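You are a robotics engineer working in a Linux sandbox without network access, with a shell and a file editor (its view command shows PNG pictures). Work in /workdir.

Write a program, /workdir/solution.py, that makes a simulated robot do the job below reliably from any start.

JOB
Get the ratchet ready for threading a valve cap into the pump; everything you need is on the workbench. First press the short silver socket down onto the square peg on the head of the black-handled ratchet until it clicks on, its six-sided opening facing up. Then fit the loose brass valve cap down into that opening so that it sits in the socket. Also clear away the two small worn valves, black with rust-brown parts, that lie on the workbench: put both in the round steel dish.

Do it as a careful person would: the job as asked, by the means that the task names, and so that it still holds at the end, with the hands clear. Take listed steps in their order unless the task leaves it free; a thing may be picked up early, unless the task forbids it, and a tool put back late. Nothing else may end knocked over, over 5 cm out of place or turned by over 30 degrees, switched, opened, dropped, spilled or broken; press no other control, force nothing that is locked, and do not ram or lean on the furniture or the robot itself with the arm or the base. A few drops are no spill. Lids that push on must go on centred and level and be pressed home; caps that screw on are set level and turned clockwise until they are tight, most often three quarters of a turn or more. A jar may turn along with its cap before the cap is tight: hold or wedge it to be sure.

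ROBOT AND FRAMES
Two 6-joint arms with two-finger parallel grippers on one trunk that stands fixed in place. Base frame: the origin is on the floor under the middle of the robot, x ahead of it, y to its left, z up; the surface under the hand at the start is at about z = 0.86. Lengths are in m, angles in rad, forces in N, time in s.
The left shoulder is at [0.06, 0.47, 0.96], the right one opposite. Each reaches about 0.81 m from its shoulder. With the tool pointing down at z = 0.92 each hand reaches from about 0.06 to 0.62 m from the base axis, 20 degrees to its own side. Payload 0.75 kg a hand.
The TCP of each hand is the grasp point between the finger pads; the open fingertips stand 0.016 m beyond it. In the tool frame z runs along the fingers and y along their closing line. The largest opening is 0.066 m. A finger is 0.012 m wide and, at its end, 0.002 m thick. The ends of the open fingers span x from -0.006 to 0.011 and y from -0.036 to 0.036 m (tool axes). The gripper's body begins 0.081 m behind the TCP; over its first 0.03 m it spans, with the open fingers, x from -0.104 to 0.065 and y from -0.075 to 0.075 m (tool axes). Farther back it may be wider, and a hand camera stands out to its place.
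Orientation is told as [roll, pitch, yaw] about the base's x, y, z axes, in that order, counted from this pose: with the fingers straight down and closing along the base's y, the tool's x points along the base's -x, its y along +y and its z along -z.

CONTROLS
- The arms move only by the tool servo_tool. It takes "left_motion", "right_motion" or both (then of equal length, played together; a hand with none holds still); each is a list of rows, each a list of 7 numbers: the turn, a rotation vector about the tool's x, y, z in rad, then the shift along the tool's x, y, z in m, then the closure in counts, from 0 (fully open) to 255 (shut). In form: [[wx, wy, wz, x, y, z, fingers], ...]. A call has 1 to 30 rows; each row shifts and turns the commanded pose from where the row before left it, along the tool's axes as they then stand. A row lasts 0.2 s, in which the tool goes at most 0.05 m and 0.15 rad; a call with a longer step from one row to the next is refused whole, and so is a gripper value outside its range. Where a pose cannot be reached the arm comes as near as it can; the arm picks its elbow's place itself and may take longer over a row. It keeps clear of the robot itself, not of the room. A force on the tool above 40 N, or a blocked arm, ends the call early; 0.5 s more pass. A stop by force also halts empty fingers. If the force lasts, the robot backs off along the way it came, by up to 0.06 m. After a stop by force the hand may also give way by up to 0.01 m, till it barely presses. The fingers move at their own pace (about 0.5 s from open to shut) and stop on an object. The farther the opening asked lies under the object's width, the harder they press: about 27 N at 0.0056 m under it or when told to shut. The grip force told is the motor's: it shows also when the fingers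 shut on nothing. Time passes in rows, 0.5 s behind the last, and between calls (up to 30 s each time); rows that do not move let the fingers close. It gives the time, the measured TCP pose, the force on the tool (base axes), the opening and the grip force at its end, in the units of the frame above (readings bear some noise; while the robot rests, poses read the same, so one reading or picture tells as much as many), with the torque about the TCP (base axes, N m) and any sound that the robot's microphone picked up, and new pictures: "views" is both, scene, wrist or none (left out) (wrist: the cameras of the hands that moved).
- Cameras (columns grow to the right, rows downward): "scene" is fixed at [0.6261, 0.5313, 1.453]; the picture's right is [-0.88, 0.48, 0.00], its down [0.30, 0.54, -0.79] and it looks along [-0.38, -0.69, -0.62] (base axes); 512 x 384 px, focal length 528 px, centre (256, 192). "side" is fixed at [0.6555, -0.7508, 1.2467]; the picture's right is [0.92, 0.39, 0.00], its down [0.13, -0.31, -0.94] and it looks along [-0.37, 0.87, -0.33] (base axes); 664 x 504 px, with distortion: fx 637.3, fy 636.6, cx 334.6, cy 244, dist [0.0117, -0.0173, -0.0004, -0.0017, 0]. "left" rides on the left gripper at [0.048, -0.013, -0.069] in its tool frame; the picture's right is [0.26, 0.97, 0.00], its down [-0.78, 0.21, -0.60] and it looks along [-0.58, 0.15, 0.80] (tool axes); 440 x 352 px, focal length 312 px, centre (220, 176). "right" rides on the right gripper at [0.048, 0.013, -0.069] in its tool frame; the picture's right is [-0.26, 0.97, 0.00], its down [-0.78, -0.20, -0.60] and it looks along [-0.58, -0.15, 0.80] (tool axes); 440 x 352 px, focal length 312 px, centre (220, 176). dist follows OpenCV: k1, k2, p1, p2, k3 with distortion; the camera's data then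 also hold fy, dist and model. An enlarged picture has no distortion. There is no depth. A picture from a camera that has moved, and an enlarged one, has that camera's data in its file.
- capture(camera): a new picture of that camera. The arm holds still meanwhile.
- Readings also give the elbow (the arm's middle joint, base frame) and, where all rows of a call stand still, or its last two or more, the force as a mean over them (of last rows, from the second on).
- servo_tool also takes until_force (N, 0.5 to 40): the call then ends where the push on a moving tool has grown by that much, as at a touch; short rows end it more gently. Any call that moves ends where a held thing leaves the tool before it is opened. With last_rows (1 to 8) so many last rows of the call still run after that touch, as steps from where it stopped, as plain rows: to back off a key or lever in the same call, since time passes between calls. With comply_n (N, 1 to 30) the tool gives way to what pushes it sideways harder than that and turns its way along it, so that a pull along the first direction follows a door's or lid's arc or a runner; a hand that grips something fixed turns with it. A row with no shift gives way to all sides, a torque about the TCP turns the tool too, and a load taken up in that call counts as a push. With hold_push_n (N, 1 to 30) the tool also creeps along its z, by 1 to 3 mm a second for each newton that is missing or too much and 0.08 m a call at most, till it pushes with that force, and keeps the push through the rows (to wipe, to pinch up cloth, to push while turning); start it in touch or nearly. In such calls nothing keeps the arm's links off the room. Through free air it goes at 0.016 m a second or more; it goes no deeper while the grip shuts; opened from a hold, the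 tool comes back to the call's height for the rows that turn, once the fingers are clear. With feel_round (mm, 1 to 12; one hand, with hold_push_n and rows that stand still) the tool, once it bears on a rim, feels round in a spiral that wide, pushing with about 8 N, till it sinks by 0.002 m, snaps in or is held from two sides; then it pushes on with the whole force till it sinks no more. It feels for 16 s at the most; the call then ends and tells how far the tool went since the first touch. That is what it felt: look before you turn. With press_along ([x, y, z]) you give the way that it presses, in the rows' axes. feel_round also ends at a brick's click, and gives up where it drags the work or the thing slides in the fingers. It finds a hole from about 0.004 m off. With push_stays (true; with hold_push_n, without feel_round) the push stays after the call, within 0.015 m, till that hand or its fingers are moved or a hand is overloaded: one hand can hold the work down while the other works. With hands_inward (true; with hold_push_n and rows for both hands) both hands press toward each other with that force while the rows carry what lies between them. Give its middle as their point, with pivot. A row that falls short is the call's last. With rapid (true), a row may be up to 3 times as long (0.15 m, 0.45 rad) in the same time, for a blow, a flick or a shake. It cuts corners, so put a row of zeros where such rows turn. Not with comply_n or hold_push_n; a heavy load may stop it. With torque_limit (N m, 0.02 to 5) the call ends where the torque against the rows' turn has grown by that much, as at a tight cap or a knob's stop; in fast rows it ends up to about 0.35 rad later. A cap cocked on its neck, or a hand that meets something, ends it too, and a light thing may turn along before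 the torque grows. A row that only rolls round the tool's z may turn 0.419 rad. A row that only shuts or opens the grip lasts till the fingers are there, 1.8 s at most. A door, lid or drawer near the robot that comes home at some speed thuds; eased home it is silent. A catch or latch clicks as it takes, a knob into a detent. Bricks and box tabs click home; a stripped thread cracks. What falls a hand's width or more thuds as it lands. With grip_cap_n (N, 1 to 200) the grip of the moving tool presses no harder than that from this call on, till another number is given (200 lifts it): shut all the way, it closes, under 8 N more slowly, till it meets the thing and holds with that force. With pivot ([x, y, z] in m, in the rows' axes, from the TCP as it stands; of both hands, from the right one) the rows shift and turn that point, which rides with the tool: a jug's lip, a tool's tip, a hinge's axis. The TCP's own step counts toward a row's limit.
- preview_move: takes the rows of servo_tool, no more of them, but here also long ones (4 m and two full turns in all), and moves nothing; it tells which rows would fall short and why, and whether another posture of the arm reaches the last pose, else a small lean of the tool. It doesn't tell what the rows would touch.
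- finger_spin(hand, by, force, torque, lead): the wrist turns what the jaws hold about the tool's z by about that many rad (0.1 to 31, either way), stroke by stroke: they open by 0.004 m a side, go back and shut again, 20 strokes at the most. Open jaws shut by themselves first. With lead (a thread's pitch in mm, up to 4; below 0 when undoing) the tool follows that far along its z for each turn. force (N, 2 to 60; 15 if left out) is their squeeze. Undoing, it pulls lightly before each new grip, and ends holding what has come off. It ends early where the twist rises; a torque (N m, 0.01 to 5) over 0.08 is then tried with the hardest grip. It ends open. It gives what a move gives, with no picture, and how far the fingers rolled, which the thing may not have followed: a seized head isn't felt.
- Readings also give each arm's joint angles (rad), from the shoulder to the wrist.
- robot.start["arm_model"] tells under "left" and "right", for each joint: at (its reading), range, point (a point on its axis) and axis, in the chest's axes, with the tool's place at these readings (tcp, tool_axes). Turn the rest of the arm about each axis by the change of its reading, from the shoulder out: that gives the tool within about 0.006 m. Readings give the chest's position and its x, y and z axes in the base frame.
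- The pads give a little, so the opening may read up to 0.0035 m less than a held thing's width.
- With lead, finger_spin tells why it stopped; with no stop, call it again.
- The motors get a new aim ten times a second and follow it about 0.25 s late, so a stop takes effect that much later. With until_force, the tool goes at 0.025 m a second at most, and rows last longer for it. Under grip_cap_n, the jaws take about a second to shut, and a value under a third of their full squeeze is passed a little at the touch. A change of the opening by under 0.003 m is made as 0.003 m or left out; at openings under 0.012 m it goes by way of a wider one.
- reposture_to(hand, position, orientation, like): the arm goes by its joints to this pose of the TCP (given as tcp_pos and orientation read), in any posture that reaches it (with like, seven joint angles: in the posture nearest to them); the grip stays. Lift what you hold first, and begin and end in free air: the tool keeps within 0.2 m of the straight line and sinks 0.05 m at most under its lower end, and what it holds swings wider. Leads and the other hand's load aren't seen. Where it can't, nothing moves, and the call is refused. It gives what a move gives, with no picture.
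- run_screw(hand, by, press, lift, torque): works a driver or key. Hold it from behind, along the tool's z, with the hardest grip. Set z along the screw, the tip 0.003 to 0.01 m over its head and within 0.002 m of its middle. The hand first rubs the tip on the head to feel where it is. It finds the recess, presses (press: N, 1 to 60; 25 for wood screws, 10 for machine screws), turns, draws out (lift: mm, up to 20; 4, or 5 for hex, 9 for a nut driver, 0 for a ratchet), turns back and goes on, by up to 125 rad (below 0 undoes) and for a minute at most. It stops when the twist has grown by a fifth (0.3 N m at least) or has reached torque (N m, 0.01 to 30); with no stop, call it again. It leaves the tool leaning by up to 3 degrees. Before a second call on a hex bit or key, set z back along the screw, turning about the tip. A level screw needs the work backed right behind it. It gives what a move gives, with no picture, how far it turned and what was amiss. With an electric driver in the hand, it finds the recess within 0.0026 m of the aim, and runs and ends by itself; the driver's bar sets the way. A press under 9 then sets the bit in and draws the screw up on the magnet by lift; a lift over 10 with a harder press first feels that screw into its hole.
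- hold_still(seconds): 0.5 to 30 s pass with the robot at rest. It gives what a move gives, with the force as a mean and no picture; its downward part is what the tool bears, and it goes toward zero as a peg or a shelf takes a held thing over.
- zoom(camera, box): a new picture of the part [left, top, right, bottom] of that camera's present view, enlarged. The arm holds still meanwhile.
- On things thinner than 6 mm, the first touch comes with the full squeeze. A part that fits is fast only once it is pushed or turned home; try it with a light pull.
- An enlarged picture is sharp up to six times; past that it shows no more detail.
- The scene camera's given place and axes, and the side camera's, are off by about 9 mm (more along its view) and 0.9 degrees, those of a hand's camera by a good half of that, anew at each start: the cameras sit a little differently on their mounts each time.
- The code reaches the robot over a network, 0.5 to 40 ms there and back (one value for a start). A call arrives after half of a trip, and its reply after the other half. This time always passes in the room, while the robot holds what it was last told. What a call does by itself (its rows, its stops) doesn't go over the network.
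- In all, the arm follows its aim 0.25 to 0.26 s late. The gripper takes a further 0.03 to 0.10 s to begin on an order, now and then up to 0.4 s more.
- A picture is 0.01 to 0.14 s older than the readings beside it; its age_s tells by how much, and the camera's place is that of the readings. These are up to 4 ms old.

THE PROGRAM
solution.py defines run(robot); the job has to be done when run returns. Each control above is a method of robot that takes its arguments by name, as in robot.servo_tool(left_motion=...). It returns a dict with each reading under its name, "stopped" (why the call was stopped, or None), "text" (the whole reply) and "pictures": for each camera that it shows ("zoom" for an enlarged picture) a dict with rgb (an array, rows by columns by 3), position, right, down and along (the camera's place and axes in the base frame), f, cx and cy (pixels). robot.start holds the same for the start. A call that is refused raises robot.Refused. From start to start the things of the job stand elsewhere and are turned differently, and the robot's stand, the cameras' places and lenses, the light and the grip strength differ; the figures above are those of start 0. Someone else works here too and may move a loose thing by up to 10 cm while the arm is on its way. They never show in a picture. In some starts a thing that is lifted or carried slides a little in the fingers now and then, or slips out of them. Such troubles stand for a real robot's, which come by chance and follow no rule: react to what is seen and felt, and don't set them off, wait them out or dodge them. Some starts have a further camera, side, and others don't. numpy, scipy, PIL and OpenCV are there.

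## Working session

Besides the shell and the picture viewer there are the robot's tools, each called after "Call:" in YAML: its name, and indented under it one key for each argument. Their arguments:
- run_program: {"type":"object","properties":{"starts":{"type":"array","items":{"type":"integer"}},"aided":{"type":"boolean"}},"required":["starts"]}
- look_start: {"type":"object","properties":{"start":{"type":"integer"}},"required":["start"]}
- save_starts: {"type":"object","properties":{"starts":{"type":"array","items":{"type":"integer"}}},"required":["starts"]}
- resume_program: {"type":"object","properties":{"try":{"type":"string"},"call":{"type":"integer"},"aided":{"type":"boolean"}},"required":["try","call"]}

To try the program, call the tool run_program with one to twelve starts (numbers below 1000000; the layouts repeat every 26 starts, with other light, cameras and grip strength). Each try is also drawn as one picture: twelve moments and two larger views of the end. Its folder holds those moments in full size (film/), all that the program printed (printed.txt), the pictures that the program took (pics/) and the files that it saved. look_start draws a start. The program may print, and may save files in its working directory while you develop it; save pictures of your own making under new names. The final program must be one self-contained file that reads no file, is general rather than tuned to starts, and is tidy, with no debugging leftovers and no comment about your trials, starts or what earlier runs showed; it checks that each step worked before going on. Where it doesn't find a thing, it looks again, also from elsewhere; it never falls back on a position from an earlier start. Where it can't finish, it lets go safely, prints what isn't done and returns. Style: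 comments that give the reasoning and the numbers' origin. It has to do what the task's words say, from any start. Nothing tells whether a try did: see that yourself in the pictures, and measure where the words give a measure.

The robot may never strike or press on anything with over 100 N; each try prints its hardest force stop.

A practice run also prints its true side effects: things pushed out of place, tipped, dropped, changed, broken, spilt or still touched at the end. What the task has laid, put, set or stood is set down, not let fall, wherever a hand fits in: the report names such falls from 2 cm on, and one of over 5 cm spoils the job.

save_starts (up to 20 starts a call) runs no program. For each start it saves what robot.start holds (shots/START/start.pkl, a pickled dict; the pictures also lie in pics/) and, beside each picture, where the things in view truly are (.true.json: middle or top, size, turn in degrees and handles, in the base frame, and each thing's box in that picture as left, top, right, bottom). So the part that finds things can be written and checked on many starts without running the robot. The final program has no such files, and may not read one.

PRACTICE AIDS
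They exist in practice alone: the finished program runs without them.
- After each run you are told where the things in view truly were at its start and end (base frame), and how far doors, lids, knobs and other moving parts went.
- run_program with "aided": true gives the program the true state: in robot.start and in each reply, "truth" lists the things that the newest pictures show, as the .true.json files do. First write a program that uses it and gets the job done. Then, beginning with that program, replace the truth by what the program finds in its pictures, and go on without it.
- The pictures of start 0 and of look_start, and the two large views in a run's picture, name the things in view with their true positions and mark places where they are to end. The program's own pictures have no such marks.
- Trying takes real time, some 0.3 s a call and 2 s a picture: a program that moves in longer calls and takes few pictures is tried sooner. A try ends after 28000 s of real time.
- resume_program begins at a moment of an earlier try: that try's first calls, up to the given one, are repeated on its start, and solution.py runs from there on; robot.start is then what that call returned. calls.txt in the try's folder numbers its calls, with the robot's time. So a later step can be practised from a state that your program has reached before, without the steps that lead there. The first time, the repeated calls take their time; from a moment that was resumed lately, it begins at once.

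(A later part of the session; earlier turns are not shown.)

```bash
cd /workdir; cat p4_see.py
```

```text
# ---------------------------------------------------------------- the shapes, as measured in the pictures

BRASS = (4, 0, -4)      # against the mat, brass has a log ratio of red to blue of 0.25 to 0.7
CHROME = (0, 0, 1.25)   # and the highlights of chrome are lighter by 0.4 to 0.9


def socket_shape(mounted=False, opening=True, in_view=0.8):
    """Mounted, it has the ratchet's head under it; without the opening it fits whether or not the cap is in."""
    shape = Shape(in_view)
    if mounted:
        shape.marking(0.0155, -0.002).body(0.0164, -0.0135, -0.004, rims=[0])
    else:
        shape.tone(0.0144, 0.032, CHROME, 85).tone(0.01, 0.018, CHROME, 85)
    shape.body(0.0122, 0, 0.007, rims=[0]).body(0.0122, 0.007, 0.012, flare=0.0028).body(0.015, 0.012, 0.027)
    shape.body(0.015, 0.030, 0.032, flare=-0.0006, rims=[1]).cores.pop()    # this core would hide the opening
    if not opening:
        return shape
    shape.marking(0.0136, 0.032, 6, spacing=0.001)
    shape.marking(0.0122, 0, face=-UP, spacing=0.003).marking(0.0068, 0, 4, face=-UP)
    for corner in np.arange(6) * np.pi / 3:         # the walls of the opening, as far down as they are always seen
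        top, beside = 0.0131 * heading(np.array([corner, corner + np.pi / 3])) + 0.031 * UP
        shape.line(top - 0.004 * UP, top, -heading(corner), UP, shape.BOTH, spacing=0.001)
        shape.line(top, beside, -heading(corner + np.pi / 6), UP, shape.BOTH)
    return shape


def cap_shape(head_only=False):
    shape = Shape().body(0.0127, 0.0171, 0.0241, 6).marking(0.0112, 0.025).marking(0.0051, 0.025)
    shape.body(0.0121, 0.0159, 0.0171, rims=[0]).tone(0.0105, 0.02, BRASS, 80)    # the top may glare white
    if not head_only:
        shape.body(0.0063, 0, 0.007, rims=[0]).body(0.0099, 0.007, 0.0143, rims=[0])
        shape.marking(0.0063, 0, face=-UP)
    for flat in (np.arange(6) + 0.5) * np.pi / 3:   # the chamfer draws an arch along the top of each flat
        for corner in (flat - np.pi / 6, flat + np.pi / 6):
            shape.line(0.0127 * heading(corner) + 0.0241 * UP, 0.011 * heading(flat) + 0.025 * UP,
                       heading(flat), UP + 0.7 * heading(flat), spacing=0.001)
    return shape


def valve_shape():
    shape = Shape().body(0.0075, 0, 0.0032, rims=[0]).body(0.0081, 0.0032, 0.0075, rims=[0])
    shape.marking(0.0048, 0.018).marking(0.0017, 0.018).marking(0.0042, 0, face=-UP).tone(0.005, 0.004, BRASS, 75)
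    for rib in np.arange(4) * np.pi / 2:
        out = heading(rib)
        for side in (heading(rib - np.pi / 2), heading(rib + np.pi / 2)):
            low, knee, top = (radius * out + 0.00135 * side + z * UP
                              for radius, z in ((0.0077, 0.0075), (0.0077, 0.0145), (0.0048, 0.0175)))
            shape.line(low, knee, out, out + side / 2, spacing=0.001)
            shape.line(knee, top, out + 0.6 * UP, out + 0.6 * UP, spacing=0.001)
    return shape


def peg_shape(in_view=0.8):
    """The square peg and the dark disc it stands on."""
    lower, upper = (Shape.corners(0.00627, z, 4) for z in (SEAT, PEG_TOP))
    shape = Shape(in_view).marking(0.01175, SEAT)
    # A valve has much the same outline, but no chrome round it: that is 0.7 or more lighter than the disc.
    shape.tone(0.0135, SEAT, (0, 0, 1.5)).tone(0.009, SEAT, (0, 0, -1.5))
    for k in range(4):
        face, before = heading((k + 1) * np.pi / 2), heading(k * np.pi / 2)
        shape.line(lower[k], upper[k], face, before, spacing=0.001)
        shape.line(upper[k], upper[k + 1], face, UP, spacing=0.0007)
        shape.line(lower[k], lower[k + 1], face, face, spacing=0.002)
    return shape


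def dish_shape(close=False):
    """The rim; from close above, where only a third of it shows past the fingers, the floor's edge as well."""
    shape = Shape(0.3 if close else 0.8).marking(DISH_RADIUS, DISH_HEIGHT, spacing=0.004)
    return shape.marking(0.063, DISH_FLOOR, spacing=0.004) if close else shape


def fingers_shape(opening):
    """The edges of both fingers that the hand's camera sees, those of the three-cornered hole in each among them."""
    shape = Shape()
    for side in (-1, 1):
        at = partial(finger_point, opening, side)
        edges = [(at(0, -0.8), at(0, 0.8), 0.0008), (at(0.001, -1), at(0.035, -1), 0.002),
                 (at(0.01, 1), at(0.028, 1), 0.002), (at(0.001, 1, True), at(0.018, 1, True), 0.0015)]
        for slope in (0.195, -0.351):
            start, end = (np.r_[slope * back - 0.0011, at(0.0178 + back, 0)[1:]] for back in (0.001, 0.016))
            edges.append((start, end, 0.0012))
        for start, end, spacing in edges:
            shape.line(start, end, -UP, -UP, spacing=spacing)
    return shape


SHAPES = {"socket": socket_shape(), "cap": cap_shape(), "valve": valve_shape(), "peg": peg_shape(), "dish": dish_shape()}
MOUNTED, MOUNTED_OUTSIDE = socket_shape(mounted=True), socket_shape(mounted=True, opening=False)
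CAP_HEAD, DISH_CLOSE = cap_shape(head_only=True), dish_shape(close=True)
HALF_HIDDEN = {"peg": peg_shape(0.4), "socket": socket_shape(mounted=True, in_view=0.4)}
# The least score of a fit that is believed; true fits mostly reach 0.45 to 0.75.
SURE = {"socket": 0.38, "cap": 0.42, "valve": 0.5, "peg": 0.48, "dish": 0.34}

# How far a fit may stray, along and about the base's axes. The hand's camera is up to 6 degrees off its reading.
STANDING = [0.02, 0.02, 0.005, 0.05, 0.05, 0.3]
TIPPED = [0.02, 0.02, 0.005, 0.2, 0.2, 0.3]
IN_HAND = [0.004, 0.004, 0.004, 0.15, 0.15, 0.15]
TRIM = [0.002, 0.002, 0.002, 0.01, 0.01, 0.01]
HEIGHTS = (-0.007, 0.0, 0.007)      # guesses that, with the slack of a fit, cover HEIGHT_DOUBT


def locate(view, near, radius, any_yaw=False, shape=None):
    """Measure a thing anew whose place is known to within the radius."""
    period = KINDS[near.kind].period if near.kind in KINDS else np.pi / 2
    guesses = [replace(near, foot=near.foot + lift * UP, axes=near.axes @ turn(part * period * UP))
               for part in ((0, 0.25, -0.25, 0.5) if any_yaw else (0,)) for lift in HEIGHTS]
    fit = search(view, shape or SHAPES[near.kind], guesses, radius, STANDING if near.tilt < 0.15 else TIPPED)
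    show('locate', view, fit, near, shape)  #D
    return fit


def confirmed(fit):
    """The fit of a thing that has to be there for the work to go on."""
    if fit.score < SURE[fit.kind]:
        raise Setback(f"the {fit.kind} is not where it was")
    return fit


def identify(view, kind, place):
    """Measure a loose part near the place, which may be standing, lying on its side or upside down."""
    spins = [turn(part * KINDS[kind].period * UP) for part in (0, 0.25, 0.5, 0.75)]
    rests = [(spins, HEIGHTS, STANDING, 0.04),      # standing is by far the likeliest, so it gets a head start
             ([turn([np.pi, 0, 0]) @ spin for spin in spins], HEIGHTS, STANDING, 0.0)]
    rests += [([turn(yaw * UP) @ turn([0, tilt, 0]) @ spin for yaw in YAWS for spin in spins[::2]], (0.0,), TIPPED, 0.0)
              for tilt in KINDS[kind].lying]
    fits = []
    for poses, lifts, slack, head_start in rests:
        guesses = [Thing(kind, place, axes).resting(place + lift * UP) for axes in poses for lift in lifts]
        fit = search(view, SHAPES[kind], guesses, 0.018, slack)
        detail = len(SHAPES[kind].outline(view, fit.axes, fit.foot)[0])     # a sparse outline fits by chance more easily
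        fits.append(((fit.score + head_start) * detail ** 0.25, fit))
    return max(fits, key=lambda entry: entry[0])[1]


def read_head(hand, foot):
    """What is on the ratchet's head: the bare peg, the socket and the cap in that, each None where it is not seen."""
    peg = hand.sight(Thing("peg", foot), 0.04, any_yaw=True)
    if peg.score > SURE["peg"]:
        return peg, None, None
    socket = hand.sight(Thing("socket", foot + SEAT * UP), 0.04, shape=MOUNTED_OUTSIDE)
    if socket.score < SURE["socket"]:
        return None, None, None
    rim = socket.at(KINDS["socket"].height)
    if not CAP_HEAD.likeness(hand.view, socket.axes, rim - SOCKET_DEPTH * socket.axis)[0]:
        return None, locate(hand.view, socket, 0.004, any_yaw=True, shape=MOUNTED), None
    view = hand.close_up(replace(socket, foot=socket.at(0.015)), 0.008)

    def cap_at(depth, tilt):
        guesses = [Thing("cap", rim - depth * socket.axis, turn(tilt * heading(way)) @ socket.axes @ turn(yaw * UP))
                   for way in YAWS[::4] for yaw in YAWS[:4]]
        return search(view, CAP_HEAD, guesses, 0.004 + 0.01 * tilt, [0.002, 0.002, 0.002, 0.07, 0.07, 0.3])

    cap = cap_at(SOCKET_DEPTH - 0.001, 0.05)
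    show('cap_on', view, cap, socket, CAP_HEAD)  #D
    if cap.score < SURE["cap"]:     # it may be cocked, caught on the rim or lying across it
        cap = likeliest([cap, cap_at(0.012, 0.3), cap_at(0.007, 0.15), cap_at(0.007, 0.5), identify(view, "cap", rim)])
        show('cap_on', view, cap, socket, CAP_HEAD)  #D
    return None, socket, cap


def stage_of(socket, cap):
    """How far the work on the ratchet is. A cap caught on the socket's rim by its shoulder is only 7 mm deep."""
    if not (socket and cap):
        return "socket on" if socket else "bare"
    depth = (socket.at(KINDS["socket"].height) - cap.foot) @ socket.axis
    log('  cap depth', mm(depth), 'tilt', round(np.degrees(angle_between(cap.axis, socket.axis))))  #D
    return "cap in" if depth > 0.012 and angle_between(cap.axis, socket.axis) < 0.25 else "cap caught"


def engraving_votes(view, socket):
    """For each of the socket's six flats, how much this view speaks for the size being engraved over it.

    The engraving is 78 degrees wide and 19 to 23 mm up, and is centred over a side of the square hole. It may be
    lighter or darker than the chrome, so it is told by its fine strokes, which the chrome above and below it lacks.
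    """
    around, heights = np.radians(np.arange(0, 360, 1.5)), np.arange(0.014, 0.0271, 0.0005)
    outward = heading(around) @ socket.axes.T
    points = socket.foot + heights[:, None, None] * socket.axis + 0.015 * outward
    sight = view.eye - points[-1]
    seen = ((sight * outward).sum(1) > 0.25 * np.linalg.norm(sight, axis=1)) & view.shows(view.pixels(points)).all(0)
    level = np.log(sample(view.rgb, view.pixels(points)).mean(2) + 10)
    fine, coarse = (cv2.GaussianBlur(level, (0, 0), width, sigmaY=1) for width in (0.8, 2.5))
    strokes = cv2.blur(np.abs(fine - coarse), (9, 1))
    below, band, above = (strokes[(heights > low) & (heights < high)].mean(0)
                          for low, high in ((0, 0.0172), (0.0192, 0.0233), (0.0252, 1)))
    votes = (band / (np.maximum(below, above) + 0.002) - 1).clip(0, 1) - 0.15
    return np.array([votes[seen & (np.abs(nearest(around - flat, 0, 2 * np.pi)) < 0.65)].sum()
                     for flat in (np.arange(6) + 0.5) * np.pi / 3])


def valves_in(view, dish):
    """The valves in the dish: dark spots on its shiny floor, with a hint of brass that the glare has left them."""
    floor = np.mgrid[-70:71, -70:71, 0:1].reshape(3, 141, 141).T / 1000 + dish.at(DISH_FLOOR)   # a point to the millimetre
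    pixels = view.pixels(floor + KINDS["valve"].glint * UP)
    red, _, blue = cv2.split(sample(view.tone_map, pixels))
    darkness = cv2.morphologyEx(blue, cv2.MORPH_BLACKHAT, cv2.getStructuringElement(cv2.MORPH_ELLIPSE, (29, 29)))
    inside = view.shows(pixels) & (np.linalg.norm(floor - dish.at(DISH_FLOOR), axis=2) < 0.058)
    dark = cv2.morphologyEx(((darkness > 0.4) & inside).astype(np.uint8), cv2.MORPH_CLOSE, np.ones((7, 7), np.uint8))
    count, labels = cv2.connectedComponents(cv2.morphologyEx(dark, cv2.MORPH_OPEN, np.ones((5, 5), np.uint8)))
    spots = [labels == label for label in range(1, count)]
    yellow = red - blue - np.median((red - blue)[inside])
    # A valve covers 200 square millimetres or more, and its brass is 0.3 or more redder than the floor.
    return [Thing("valve", floor[spot].mean(0)) for spot in spots if spot.sum() > 100 and np.percentile(yellow[spot], 90) > 0.15]


# ---------------------------------------------------------------- spotting things by colour

class Chart:
    """A view redrawn as seen from straight above, sorted into brass, bright steel and black against the grey mat."""

    CELL = 0.002
    AREA = np.array([[0.24, -0.42], [0.585, 0.42]])     # from the bench's front edge to the washer, as far as both arms reach
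    MARGIN = 0.03
    LEVEL = BENCH + 0.018

    def __init__(self, view):
        self.view = view
        xs, ys = (np.arange(low - self.MARGIN, high + self.MARGIN, self.CELL) for low, high in self.AREA.T)
        self.places = np.dstack([*np.meshgrid(xs, ys, indexing="ij"), np.full((len(xs), len(ys)), self.LEVEL)])
        pixels, rays = view.pixels(self.places), self.places - view.eye
        steep = -rays[..., 2] > 0.4 * np.linalg.norm(rays, axis=-1)     # a flatter view smears things too much
        self.known = view.shows(pixels) & steep & (view.depth(self.places) > 0.02)
        self.inside = self.known & np.all(np.abs(self.places[..., :2] - self.AREA.mean(0)) < np.ptp(self.AREA, axis=0) / 2, -1)
        level = sample(view.tone_map, pixels)       # taken once more relative to the mat, now without the surroundings
        mat = np.median(level[self.inside], axis=0) if self.inside.any() else 0
        red, green, blue = np.moveaxis(level - mat, -1, 0)
        yellow = ((red - blue - 0.15) / 0.25).clip(0, 1) * ((green - blue - 0.8 * (red - green)) / 0.05).clip(0, 1)
        self.brass = yellow * self.known
        self.warmth = self.brass * (red - green)    # brass is about 0.12 redder than it is green, yellow plastic 0.02
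        self.bright = ((blue - 0.35) / 0.35).clip(0, 1) * (1 - yellow) * self.known
        self.black = ((-0.2 - blue) / 0.3).clip(0, 1) * (1 - yellow) * self.known

    def mean(self, feature, outer, inner=0.0):
        """The mean of a feature over a disc or ring round each cell."""
        cells = np.arange(-int(outer / self.CELL), int(outer / self.CELL) + 1) * self.CELL
        radius = np.hypot(*np.meshgrid(cells, cells))
        ring = ((radius <= outer) & (radius >= inner)).astype(np.float32)
        return cv2.filter2D(feature.astype(np.float32), -1, ring / ring.sum(), borderType=cv2.BORDER_CONSTANT)

    def peaks(self, score, apart, least):
        """The cells where a score is highest within the given distance."""
        score = cv2.GaussianBlur(score.astype(np.float32), (0, 0), 1.5)
        size = 2 * int(apart / self.CELL) + 1
        highest = cv2.dilate(score, cv2.getStructuringElement(cv2.MORPH_ELLIPSE, (size, size)))
        return [tuple(cell) for cell in np.argwhere((score >= highest) & (score > least) & self.inside)]

    def lead(self, kind, cell, height, score, yaw=0.0):
        """A thing standing on the bench, such that its part at this height shows at the cell."""
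        ray = self.places[cell] - self.view.eye
        place = self.view.eye + ray * (BENCH + height - self.view.eye[2]) / ray[2]
        return Thing(kind, np.r_[place[:2], BENCH], turn(yaw * UP), float(score))

    def ratchets(self):
        """The likeliest place for a bright head and shank with a black handle behind and bare mat on both sides."""
        shank, handle = np.arange(0.04, 0.125, 0.02), np.arange(0.145, 0.22, 0.018)
        pad = int(RATCHET_LENGTH / self.CELL) + 2
        # Half of the handle is gloss, so half black counts in full.
        bright, black, bare = (np.pad(cv2.GaussianBlur(feature.astype(np.float32), (0, 0), 1), pad)
                               for feature in (self.bright, 0.4 + 1.2 * self.black, self.known - self.bright))
        parts = [(bright, 1, [(-0.011, 0), (0, -0.01), (0, 0.01), (0.02, -0.007), (0.02, 0.007)]),
                 (bare, 1, 0.028 * heading(np.radians(np.arange(90, 271, 30)))[:, :2]),
                 (bright, 3, [(along, 0) for along in shank]),
                 (bare, 3, [(along, across) for along in shank[1:] for across in (-0.016, 0.016)]),
                 (black, 1, [(along, across) for along in handle for across in (-0.005, 0.005)])]
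        cells = np.argwhere(self.inside & (self.mean(self.bright, 0.014) > 0.4))
        leads = []
        for yaw in np.radians(np.arange(0, 360, 3)) if len(cells) else ():
            score = 1.0
            for feature, power, probes in parts:
                steps = np.round(np.array(probes) @ turn(yaw * UP)[:2, :2].T / self.CELL).astype(int) + pad
                score *= np.mean([feature[tuple((cells + step).T)] for step in steps], axis=0).clip(0, 1) ** power
            leads.append(self.lead("ratchet", tuple(cells[score.argmax()]), 0.02, score.max(), yaw))
        return [likeliest(leads)] if leads else []

    def dishes(self):
        """Wide bright patches, scored by how well the dish's rim fits them."""
        score = self.mean(self.bright, 0.07) - self.mean(self.bright, 0.1, 0.088)
        return [locate(self.view, self.lead("dish", cell, 0.028, 0), 0.03) for cell in self.peaks(score, 0.05, 0.3)]

    def parts(self, fixtures):
        """Likely sockets, caps and valves, apart from the glare of the ratchet and the dish."""
        clear = np.ones(self.known.shape, bool)
        for thing in fixtures:
            clear &= self.outside(thing)
        bright = self.bright * clear
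        brass, lit = self.mean(self.brass, 0.012), self.mean(np.maximum(self.brass, bright), 0.012)
        whole, black, warmth = self.mean(self.known, 0.018), self.mean(self.black, 0.012), self.mean(self.warmth, 0.012)
        leads = []
        for cell in self.peaks(self.mean(self.brass, 0.008) * (0.5 + lit), 0.016, 0.03):
            hue = np.clip((warmth[cell] / brass[cell] - 0.03) / 0.04, 0, 1)
            if lit[cell] > 0.5:
                leads.append(self.lead("cap", cell, KINDS["cap"].glint, hue * lit[cell] * min(1, 3 * brass[cell])))
            elif whole[cell] > 0.9:     # a sliver of the cap at the edge of the view would pass for a valve
                leads.append(self.lead("valve", cell, KINDS["valve"].glint, hue * min(1, 4 * brass[cell] + black[cell])))
        patches = cv2.morphologyEx((bright > 0.4).astype(np.uint8), cv2.MORPH_CLOSE, np.ones((3, 3), np.uint8))
        for patch in cv2.findContours(patches, cv2.RETR_EXTERNAL, cv2.CHAIN_APPROX_SIMPLE)[0]:
            (column, row), sides, _ = cv2.minAreaRect(patch)
            cell = round(row), round(column)
            if 0.014 < min(sides) * self.CELL and max(sides) * self.CELL < 0.052 and self.inside[cell]:
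                fill = min(1, cv2.contourArea(patch) * self.CELL ** 2 / (np.pi * 0.013 ** 2))
                leads.append(self.lead("socket", cell, KINDS["socket"].glint, fill * whole[cell] ** 4 - 3 * brass[cell]))
        return [lead for lead in leads if lead.score > 0.1]

    def outside(self, thing):
        """The cells that do not show the ratchet or the dish."""
        shown = np.zeros(self.known.shape, bool)
        for height in (0.005, 0.02, 0.032) if thing.kind == "ratchet" else (0.0, 0.02, DISH_HEIGHT):
            rays = self.places - self.view.eye
            points = (self.view.eye + rays * (BENCH + height - self.view.eye[2]) / rays[..., 2:]).reshape(-1, 3)
            gap = thing.extent(points)[0] if thing.kind == "ratchet" else np.hypot(*(points - thing.foot)[:, :2].T) - DISH_RADIUS
            shown |= gap.reshape(shown.shape) < 0.002
        return ~shown


# ---------------------------------------------------------------- hands

class Hand(Arm):
    """An arm with its camera and what it holds."""

    DETAIL = 3000       # pixels to the metre at which outlines are fitted

    def __init__(self, robot, name):
        super().__init__(robot, name)
        self.camera = None          # a picture with its camera's place in the tool frame
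        self.fingers_seen = None    # the fingers' pose in the tool frame, going by that place
        self.view = None            # the last close-up
        self.held = None            # in the tool frame

    def picture(self, box=None):
        """A picture is older than the pose that comes with it, so the soft arm is first left to come to rest."""
        if not self.at_rest:
            self.read(self.robot.hold_still(seconds=0.5))
            self.at_rest = True
        reply = self.listen(self.robot.zoom(camera=self.name, box=box) if box else self.robot.capture(camera=self.name))
        keep(self, reply)  #D
        return reply["pictures"]["zoom" if box else self.name]

    def calibrate(self, pictures):
        """Find how the camera sits on its mount, from where it sees the open fingers.

        The pictures, the last of them from the present pose, are averaged: the fingers stay and the rest fades.
        """
        last = pictures[-1]
        self.camera = {**last, **{name: last[name] @ self.axes for name in ("right", "down", "along")},
                       "position": (last["position"] - self.tcp) @ self.axes,
                       "rgb": np.exp(np.mean([np.log(picture["rgb"] + 10.0) for picture in pictures], axis=0)) - 10}
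        view = View(self.camera)
        guesses = [Thing("fingers", view.axes[2] * depth) for depth in np.arange(-0.018, 0.02, 0.003)]
        fit = search(view, fingers_shape(self.opening), guesses, 0.016, [0.02] * 3 + [0.008] * 3, view.axes[2])
        log('calib', self.name, mm(fit.foot), round(fit.score, 2))  #D
        if self.fingers_seen is None or fit.score > self.fingers_seen.score:
            self.fingers_seen = fit

    def view_of(self, picture, tcp, axes, focal=np.inf, masks_load=True):
        """The view of a picture taken at this pose, with the camera placed so that it sees the fingers where they are."""
        rotation = axes @ self.fingers_seen.axes.T @ axes.T
        view = View(picture, rotation, tcp - rotation @ (tcp + axes @ self.fingers_seen.foot), focal)
        for side in (-1, 1):
            view.block(finger_points(self.opening, side, 0.052) @ axes.T + tcp)
        if self.held and masks_load:
            view.block(self.held.moved(axes, tcp).hull())
        return view

    def outlook(self):
        """What a picture would take in, in the tool frame."""
        return self.view_of(self.camera, np.zeros(3), np.eye(3))

    def look(self):
        return self.view_of(self.picture(), self.tcp, self.axes)

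    def close_up(self, thing, doubt, masks_load=True):
        """An enlarged view of a thing whose place is in so much doubt: that is sharper, and glares less."""
        outlook, middle = self.outlook(), (thing.middle - self.tcp) @ self.axes
        size, depth = np.array(outlook.blocked.shape[::-1]), max(outlook.depth(middle), 0.05)
        half = size / 2 * min(1, 2 * (0.024 + doubt) * outlook.focal / depth / size[1])    # no part is over 48 mm across
        centre = np.clip(outlook.pixels(middle), half, size - half)
        picture = self.picture(np.r_[centre - half, centre + half].round(2).clip(0, [*size, *size]).tolist())
        DATA[-1]['depth'] = depth  #D
        self.view = self.view_of(picture, self.tcp, self.axes, self.DETAIL * depth, masks_load)
        return self.view

    def sight(self, near, doubt, any_yaw=False, shape=None):
        """Measure a thing: first find it, then have it fill the picture, so that the exposure suits its glare."""
        if doubt > 0.006:
            near = locate(self.close_up(near, doubt), near, doubt, any_yaw, shape)
            if near.score < 0.15:
                return near
        return locate(self.close_up(near, 0.003), near, 0.006, any_yaw, shape)

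    def measure_load(self):
        """Fit the load near its last pose; unless that is plainly right, wherever it may have slid, and then close in."""
        if self.held.kind == "valve":       # too little of a valve shows between the fingers
            return
        # Degrees about the tool's x, about the fingers' closing line and about the load's own axis; mm along the view.
        narrow = [-6, 0, 6], [-10, 0, 10], [0], [-4, 0, 4]
        wide = [-12, 0, 12], range(-90, 91, 15), [-20, 0, 20], [-4, 4]
        hold, fit = self.tcp + self.axes @ HOLD, replace(self.load, score=0.0)
        for spread, doubt in (narrow, 0.003), (wide, 0.018), (narrow, 0.003), (narrow, 0.003):
            view, guesses = self.close_up(fit, doubt, masks_load=False), []
            for roll, pitch, spin, depth in product(*spread):
                rotation = turn(self.axes @ np.radians([roll, pitch, 0])) @ turn(np.radians(spin) * fit.axis)
                guesses.append(fit.moved(rotation, hold - rotation @ hold + depth / 1000 * view.axes[2]))
            stay = refine(view, SHAPES[fit.kind], fit, fit, TRIM)
            other = search(view, SHAPES[fit.kind], guesses, max(doubt, 0.008), IN_HAND, view.axes[2])
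            fit = other if other.score > stay.score + 0.03 else stay
            if fit.score > 0.5 and spread is narrow:
                break
            show('load?', view, fit, self.load)  #D
        show('load', view, fit, self.load)  #D
        self.load = fit if fit.score > SURE[fit.kind] else replace(self.load, score=0.0)

    @property
    def load(self):
        """What the hand holds, in the base frame."""
        return self.held.moved(self.axes, self.tcp)

    @load.setter
    def load(self, thing):
        self.held = thing.seen_from(self.tcp, self.axes)

    def release(self):
        self.ease()
        kind, self.held = self.held.kind, None
        self.fingers(KINDS[kind].width + RELEASE)
```

```bash
cd /workdir; cat p5_bench.py d2_dev.py
```

```text
# ---------------------------------------------------------------- looking round the bench

class Bench:
    """What is known of the things on the bench, and the moves and looks that keep it up to date."""

    # Posts (x, y to the hand's own side, inward yaw) from which the two hands together see the whole bench.
    # A hand waits at the last one, out of the other's way.
    POSTS = [(0.32, 0.20, 1.4), (0.27, 0.12, 0.0), (0.27, 0.29, 0.0)]
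    EYE = np.array([0.048, 0.0, -0.069])    # the camera's place in the tool frame
    GAZE = np.array([-0.05, 0.0, 0.095])    # a spot in the tool frame that shows between the open fingers, 0.19 m away

    def __init__(self, robot):
        self.hands = [Hand(robot, "left"), Hand(robot, "right")]
        self.ratchet = self.dish = None
        self.peg = self.socket = self.cap = None    # the bare peg, the socket on it and the cap on that, if seen so
        self.stored = []                            # the valves in the dish
        self.leads = []                             # what may be loose parts
        self.looks = []                             # where leads have been looked at, and from where
        self.surveys = 0

    def things(self, *but):
        known = [self.ratchet, self.dish, self.socket, self.cap, *self.stored, *(t for t in self.leads if t.score > 0.3)]
        return [thing for thing in known if thing and thing not in but]

    def move(self, hand, tcp, axes):
        """Go to a pose. A load is carried low, and round what is tall: if it slips out, it does not fall far."""
        outline = np.vstack([hand_points(hand.opening), *([hand.held.hull()] if hand.held else [])])
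        margin, step, bows = (0.01, 0.025, (0, 0.06, -0.06)) if hand.held else (0.025, 0.04, (0,))
        near, far = min(0.28, hand.tcp[0], tcp[0]), max(0.46, hand.tcp[0], tcp[0])     # the bench's edge and the washer
        choices = []
        for bow in bows:
            route = hand.route(tcp, axes, step, bow * heading(bearing(tcp - hand.tcp) + np.pi / 2))
            points = np.vstack([outline @ turned.T + at * [1, 1, 0] for at, turned in route])
            tops = np.full(len(points), BENCH + PEG_TOP)        # clears any loose part, seen or not
            for thing in self.things():
                aside, top = thing.extent(points)
                tops[aside < margin + 0.01] = tops[aside < margin + 0.01].clip(top + 0.01)
            height = (tops - points[:, 2]).max() + margin
            if not bow or all(near - 0.001 < at[0] < far + 0.001 and hand.stretch(np.r_[at[:2], height], turned) < 0.572
                              for at, turned in route):
                choices.append((max(height, hand.tcp[2], tcp[2]) + 0.1 * abs(bow), route, height))
        log('   move', [mm(c[0] - BENCH) for c in choices]) if hand.held else None  #D
        hand.travel(*min(choices, key=lambda choice: choice[0])[1:])

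    def post(self, hand, x, y, yaw):
        tcp = np.array([x, -hand.mirror * y, BENCH + 0.27])
        if np.linalg.norm(hand.tcp - tcp) > 0.015:
            self.move(hand, tcp, hand_axes(hand.mirror * yaw, -0.1))
        if hand.closure:
            hand.fingers(FULL_OPENING)

    def park(self, but=None):
        for hand in self.hands:
            if hand is not but:
                self.post(hand, *self.POSTS[-1])

    def survey(self):
        """Look over the whole bench, each time from somewhat different places."""
        nudge = 0.035 * min(self.surveys, 1) * heading(2.4 * self.surveys)
        self.surveys += 1
        charts = []
        for hand in self.hands:
            self.park(but=hand)
            shots = []
            for post in self.POSTS:
                self.post(hand, *(post + nudge))
                shots.append((hand.picture(), hand.tcp, hand.axes))
            hand.calibrate([picture for picture, _, _ in shots])
            charts += [Chart(hand.view_of(*shot)) for shot in shots]
        fixtures, self.leads = [], []
        for chart in charts:
            found = [t for t in chart.ratchets() if t.score > 0.15] + [t for t in chart.dishes() if t.score > SURE["dish"]]
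            fixtures += found
            self.leads += chart.parts(found)
        self.ratchet = likeliest(t for t in fixtures if t.kind == "ratchet") or self.ratchet
        self.dish = likeliest(t for t in fixtures if t.kind == "dish") or self.dish
        log('survey', *[brief(t) for t in [self.ratchet, self.dish] + sorted(self.leads, key=lambda t: -t.score)[:8] if t])  #D

    def hidden(self, place, tcp, axes):
        """Whether a known thing stands between a place and the camera of a hand at this pose."""
        sight = np.linspace(place + 0.005 * UP, tcp + axes @ self.EYE, 24)
        screens = (thing.extent(sight) for thing in self.things() if span(thing.foot, place) > 0.03)
        return any(np.any((aside < 0.01) & (sight[:, 2] < top + 0.01)) for aside, top in screens)

    def inspect(self, place, earlier=(), distance=1.0, leans=(-0.1, 0.1, 0.3)):
        """Bring a hand's camera close to a place, with nothing in the way and on another side than the earlier eyes."""
        def cost(way):
            side = bearing(way.tcp + way.axes @ self.EYE - place)
            turns = [nearest(side - bearing(eye - place), 0, 2 * np.pi) for eye in earlier[-2:]]
            sameness = sum((max(0.0, 2.1 - abs(angle)) / 0.35) ** 2 for angle in turns)
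            return way.cost + sameness + 30 * self.hidden(place, way.tcp, way.axes)

        look_with = partial(ways_to, self.hands, place + 0.02 * UP, YAWS, opening=FULL_OPENING, others=self.things(),
                            spot=distance * self.GAZE)
        ways = look_with(leans) or look_with((0.5, 0.7))        # leaning more, a hand sees farther
        if not ways:
            raise Setback("a place cannot be looked at from close by")
        way = min(ways, key=cost)
        log('inspect', mm(place), way_text(way))  #D
        self.park(but=way.hand)
        self.move(way.hand, way.tcp, way.axes)
        if way.hand.closure:
            way.hand.fingers(FULL_OPENING)
        return way.hand

    def notice(self, view, place):
        """Put what a close look shows at the place instead of the older leads there; farther out it counts for less."""
        seen = Chart(view).parts([thing for thing in (self.ratchet, self.dish) if thing])
        fresh = [lead if span(lead.foot, place) < 0.06 else replace(lead, score=lead.score / 2) for lead in seen]
        self.leads = [lead for lead in self.leads if span(lead.foot, place) > 0.03] + fresh
        log('  notice', *[brief(t) for t in fresh])  #D
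        return fresh

    def in_dish(self, thing):
        return self.dish is not None and span(thing.foot, self.dish.foot) < DISH_RADIUS - 0.005

    def is_loose(self, thing):
        on_ratchet = self.ratchet is not None and self.ratchet.extent(thing.middle[None])[0][0] < 0.004
        return not on_ratchet and not self.in_dish(thing)

    def find(self, kind):
        """Look closely at the leads, the likeliest first and twice at the most, until one proves to be a loose part."""
        first = len(self.looks)

        def eyes_on(lead, since=0):
            return [eye for place, eye in self.looks[since:] if span(place, lead.foot) < 0.04]

        def promise(lead):      # from afar, a cap on its side and a valve can be taken for each other
            return lead.score * (1.0 if lead.kind == kind else 0.1 * ({lead.kind, kind} == {"cap", "valve"}))

        for _ in range(6):
            leads = [lead for lead in self.leads if promise(lead) and self.is_loose(lead) and len(eyes_on(lead, first)) < 2]
            if not leads:
                break
            place = (lead := max(leads, key=promise)).foot
            hand = self.inspect(place, eyes_on(lead))
            view = hand.look()
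            self.looks.append((place, view.eye))
            near = likeliest(t for t in self.notice(view, place) if t.kind == kind and self.is_loose(t) and span(t.foot, place) < 0.06)
            if not near:
                continue
            part = identify(hand.close_up(near, 0.015), kind, near.foot)
            show('identify', view, part, near)  #D
            part = hand.sight(part, 0.003, any_yaw=True)
            if part.score > SURE[kind] and self.is_loose(part):
                self.leads = [lead for lead in self.leads if span(lead.foot, part.middle) > (0.035 if lead.kind == kind else 0.02)]
                return part, hand.view
        raise Setback(f"no loose {kind} is to be seen")

    def examine_ratchet(self):
        """See what is on the ratchet's head. Anything but what was left there has to be seen from two sides."""
        if not self.ratchet:
            raise Setback("the ratchet is not to be seen")
        eyes, stages = [], [stage_of(self.socket, self.cap)]
        while len(eyes) < 4:
            hand = self.inspect(self.ratchet.foot + 0.015 * UP, eyes)
            peg, socket, cap = read_head(hand, self.ratchet.foot)
            eyes.append(hand.view.eye)
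            if peg or socket:
                self.ratchet = replace(self.ratchet, foot=np.r_[(peg or socket).foot[:2], BENCH])
                stages.append(stage_of(socket, cap))
                if stages[-1] in stages[:-1]:
                    self.peg, self.socket, self.cap = peg, socket, cap
                    return stages[-1]
        raise Setback("the head of the ratchet cannot be made out")

    def examine_dish(self):
        """Measure the dish and count the valves in it."""
        if not self.dish:
            raise Setback("the dish is not to be seen")
        view = self.inspect(self.dish.foot, distance=1.8, leans=(-0.1, 0.05)).look()      # steeply, to see past its wall
        self.dish = confirmed(locate(view, Thing("dish", np.r_[self.dish.foot[:2], BENCH]), 0.06))
        self.stored = valves_in(view, self.dish)
        log('  stored', *[brief(t) for t in self.stored])  #D



import builtins, pickle, time, traceback
_LOG=open('log.txt','w')
NOW={'clock':0,'truth':None}
def log(*a): builtins.print('%5.0f'%NOW['clock'],*a,file=_LOG,flush=True)
np.set_printoptions(legacy='1.25',suppress=True,linewidth=200)
def mm(v): return (np.array(v)*1e3).round(1)
NM={'socket':'wrench socket','cap':'brass valve cap','valve':'worn valve','dish':'steel parts dish','peg':'ratchet wrench drive','ratchet':'ratchet wrench drive'}
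DATA=[]
def brief(t): return '%s(%.0f,%.0f,%.0f t%.0f y%.0f s%.2f)'%(t.kind,*t.foot[:2]*1e3,(t.foot[2]-BENCH)*1e3,np.degrees(t.tilt),np.degrees(t.yaw),t.score)
def way_text(w): return w and '[%s yaw %.0f lean %.0f cost %.1f]'%(w.hand.name,np.degrees(bearing(w.axes[:,1])-np.pi/2),np.degrees(lean_of(w.axes)),w.cost)
def keep(hand,reply):
    NOW['truth']=reply.get('truth');p=dict(reply['pictures'].get('zoom') or reply['pictures'][hand.name])
    DATA.append(dict(tag='',arm=hand.name,pic=p,tcp=hand.tcp,axes=hand.axes,opening=hand.opening,truth=reply.get('truth'),clock=NOW['clock'],fits=[],hand=hand,held=hand.held and (hand.held.kind,hand.held.foot,hand.held.axes)))
    DATA[-1]['seen']=hand.fingers_seen and (hand.fingers_seen.foot,hand.fingers_seen.axes)
def true(kind,near):
    l=[t for t in NOW['truth'] or [] if t['name']==NM[kind]]
    return min(l,key=lambda t:span(t['centre'],near),default=None)
def show(tag,view,fit,prior,shape=None):
    if fit.kind=='dish' and shape is None and fit.score<0.3: return
    t=true(fit.kind,fit.foot);x=''
    if t:
        c=np.array(t['centre']);m=fit.middle if fit.kind in KINDS else fit.at(0.027 if fit.kind=='peg' else 0.021)
        x='| off true %s tilt %s'%(mm(m-c).round(),t.get('tilt'))
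    log('   #%d'%(len(DATA)-1),tag,brief(fit),'d',mm(fit.foot-prior.foot),x)
    DATA[-1]['fits'].append((tag,fit.kind,fit.foot,fit.axes,fit.score,prior.foot,prior.axes,'head' if shape is CAP_HEAD else 'on' if shape is HALF_HIDDEN['socket'] else 'out' if shape is MOUNTED_OUTSIDE else 'on' if shape is MOUNTED else 'close' if shape is DISH_CLOSE else None))
def trace(tag,hand,target,top,outward):
    U=heading(bearing(hand.axes[:,1])-np.pi/2 if target.kind!='peg' else outward);M=np.array([U,np.cross(UP,U),UP]).T;R=turn(np.cross(target.axis,UP));x=''
    e=1e3*(R@(hand.load.foot-target.at(top)))@M
    NOW['truth']=NOW.get('last');a,b=true(hand.held.kind,hand.tcp),true(target.kind,hand.tcp)
    if a and b:
        d=1e3*(np.array(a['centre'])-KINDS[hand.held.kind].height/2*(R@hand.load.axis)-np.array(b['centre'])-(0.0055 if target.kind=='peg' else 0.016)*UP)@M
        x='| true %.0f %.0f %.0f tilt %s yaw %.0f'%(*d,a.get('tilt'),nearest(a['yaw']-(5.5+b['now']+(true('wrench',hand.tcp) or {'yaw':-90})['yaw']+90 if target.kind=='peg' else b['yaw']),0,90 if target.kind=='peg' else 60))
        if tag=='hover':
            f=lambda t:'(%.1f %.1f %.1f)'%tuple(1e3*(R@(hand.load.foot-t.at(top)))@M-d)
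            x+=' ERR '+target.kind+' '+' '.join(f(t) for t in NOW['sightings'])+' final '+f(target)
    log('    ',tag,'%.1f %.1f %.1f'%tuple(e),x)
NM['wrench']='ratchet wrench'
_read=Arm.read
def read(self,reply):
    NOW['clock']=reply['clock'];NOW['last']=reply.get('truth')
    if 'heard' in reply['text']: log('     HEARD',reply['text'][reply['text'].index('heard'):][:60].split('\n')[0])
    _read(self,reply)
Arm.read=read
_run=run
def run(robot):
    try: _run(robot)
    except Exception:
        log(traceback.format_exc()[-900:]);print('CRASH')
    log('END cpu %.0f'%time.process_time())
    for d in DATA:
        h=d.pop('hand');d['pic']['png']=cv2.imencode('.png',d['pic'].pop('rgb'))[1]
        if not d['seen']: d['seen']=(h.fingers_seen.foot,h.fingers_seen.axes)
    pickle.dump(DATA,open('data.pkl','wb'))
```

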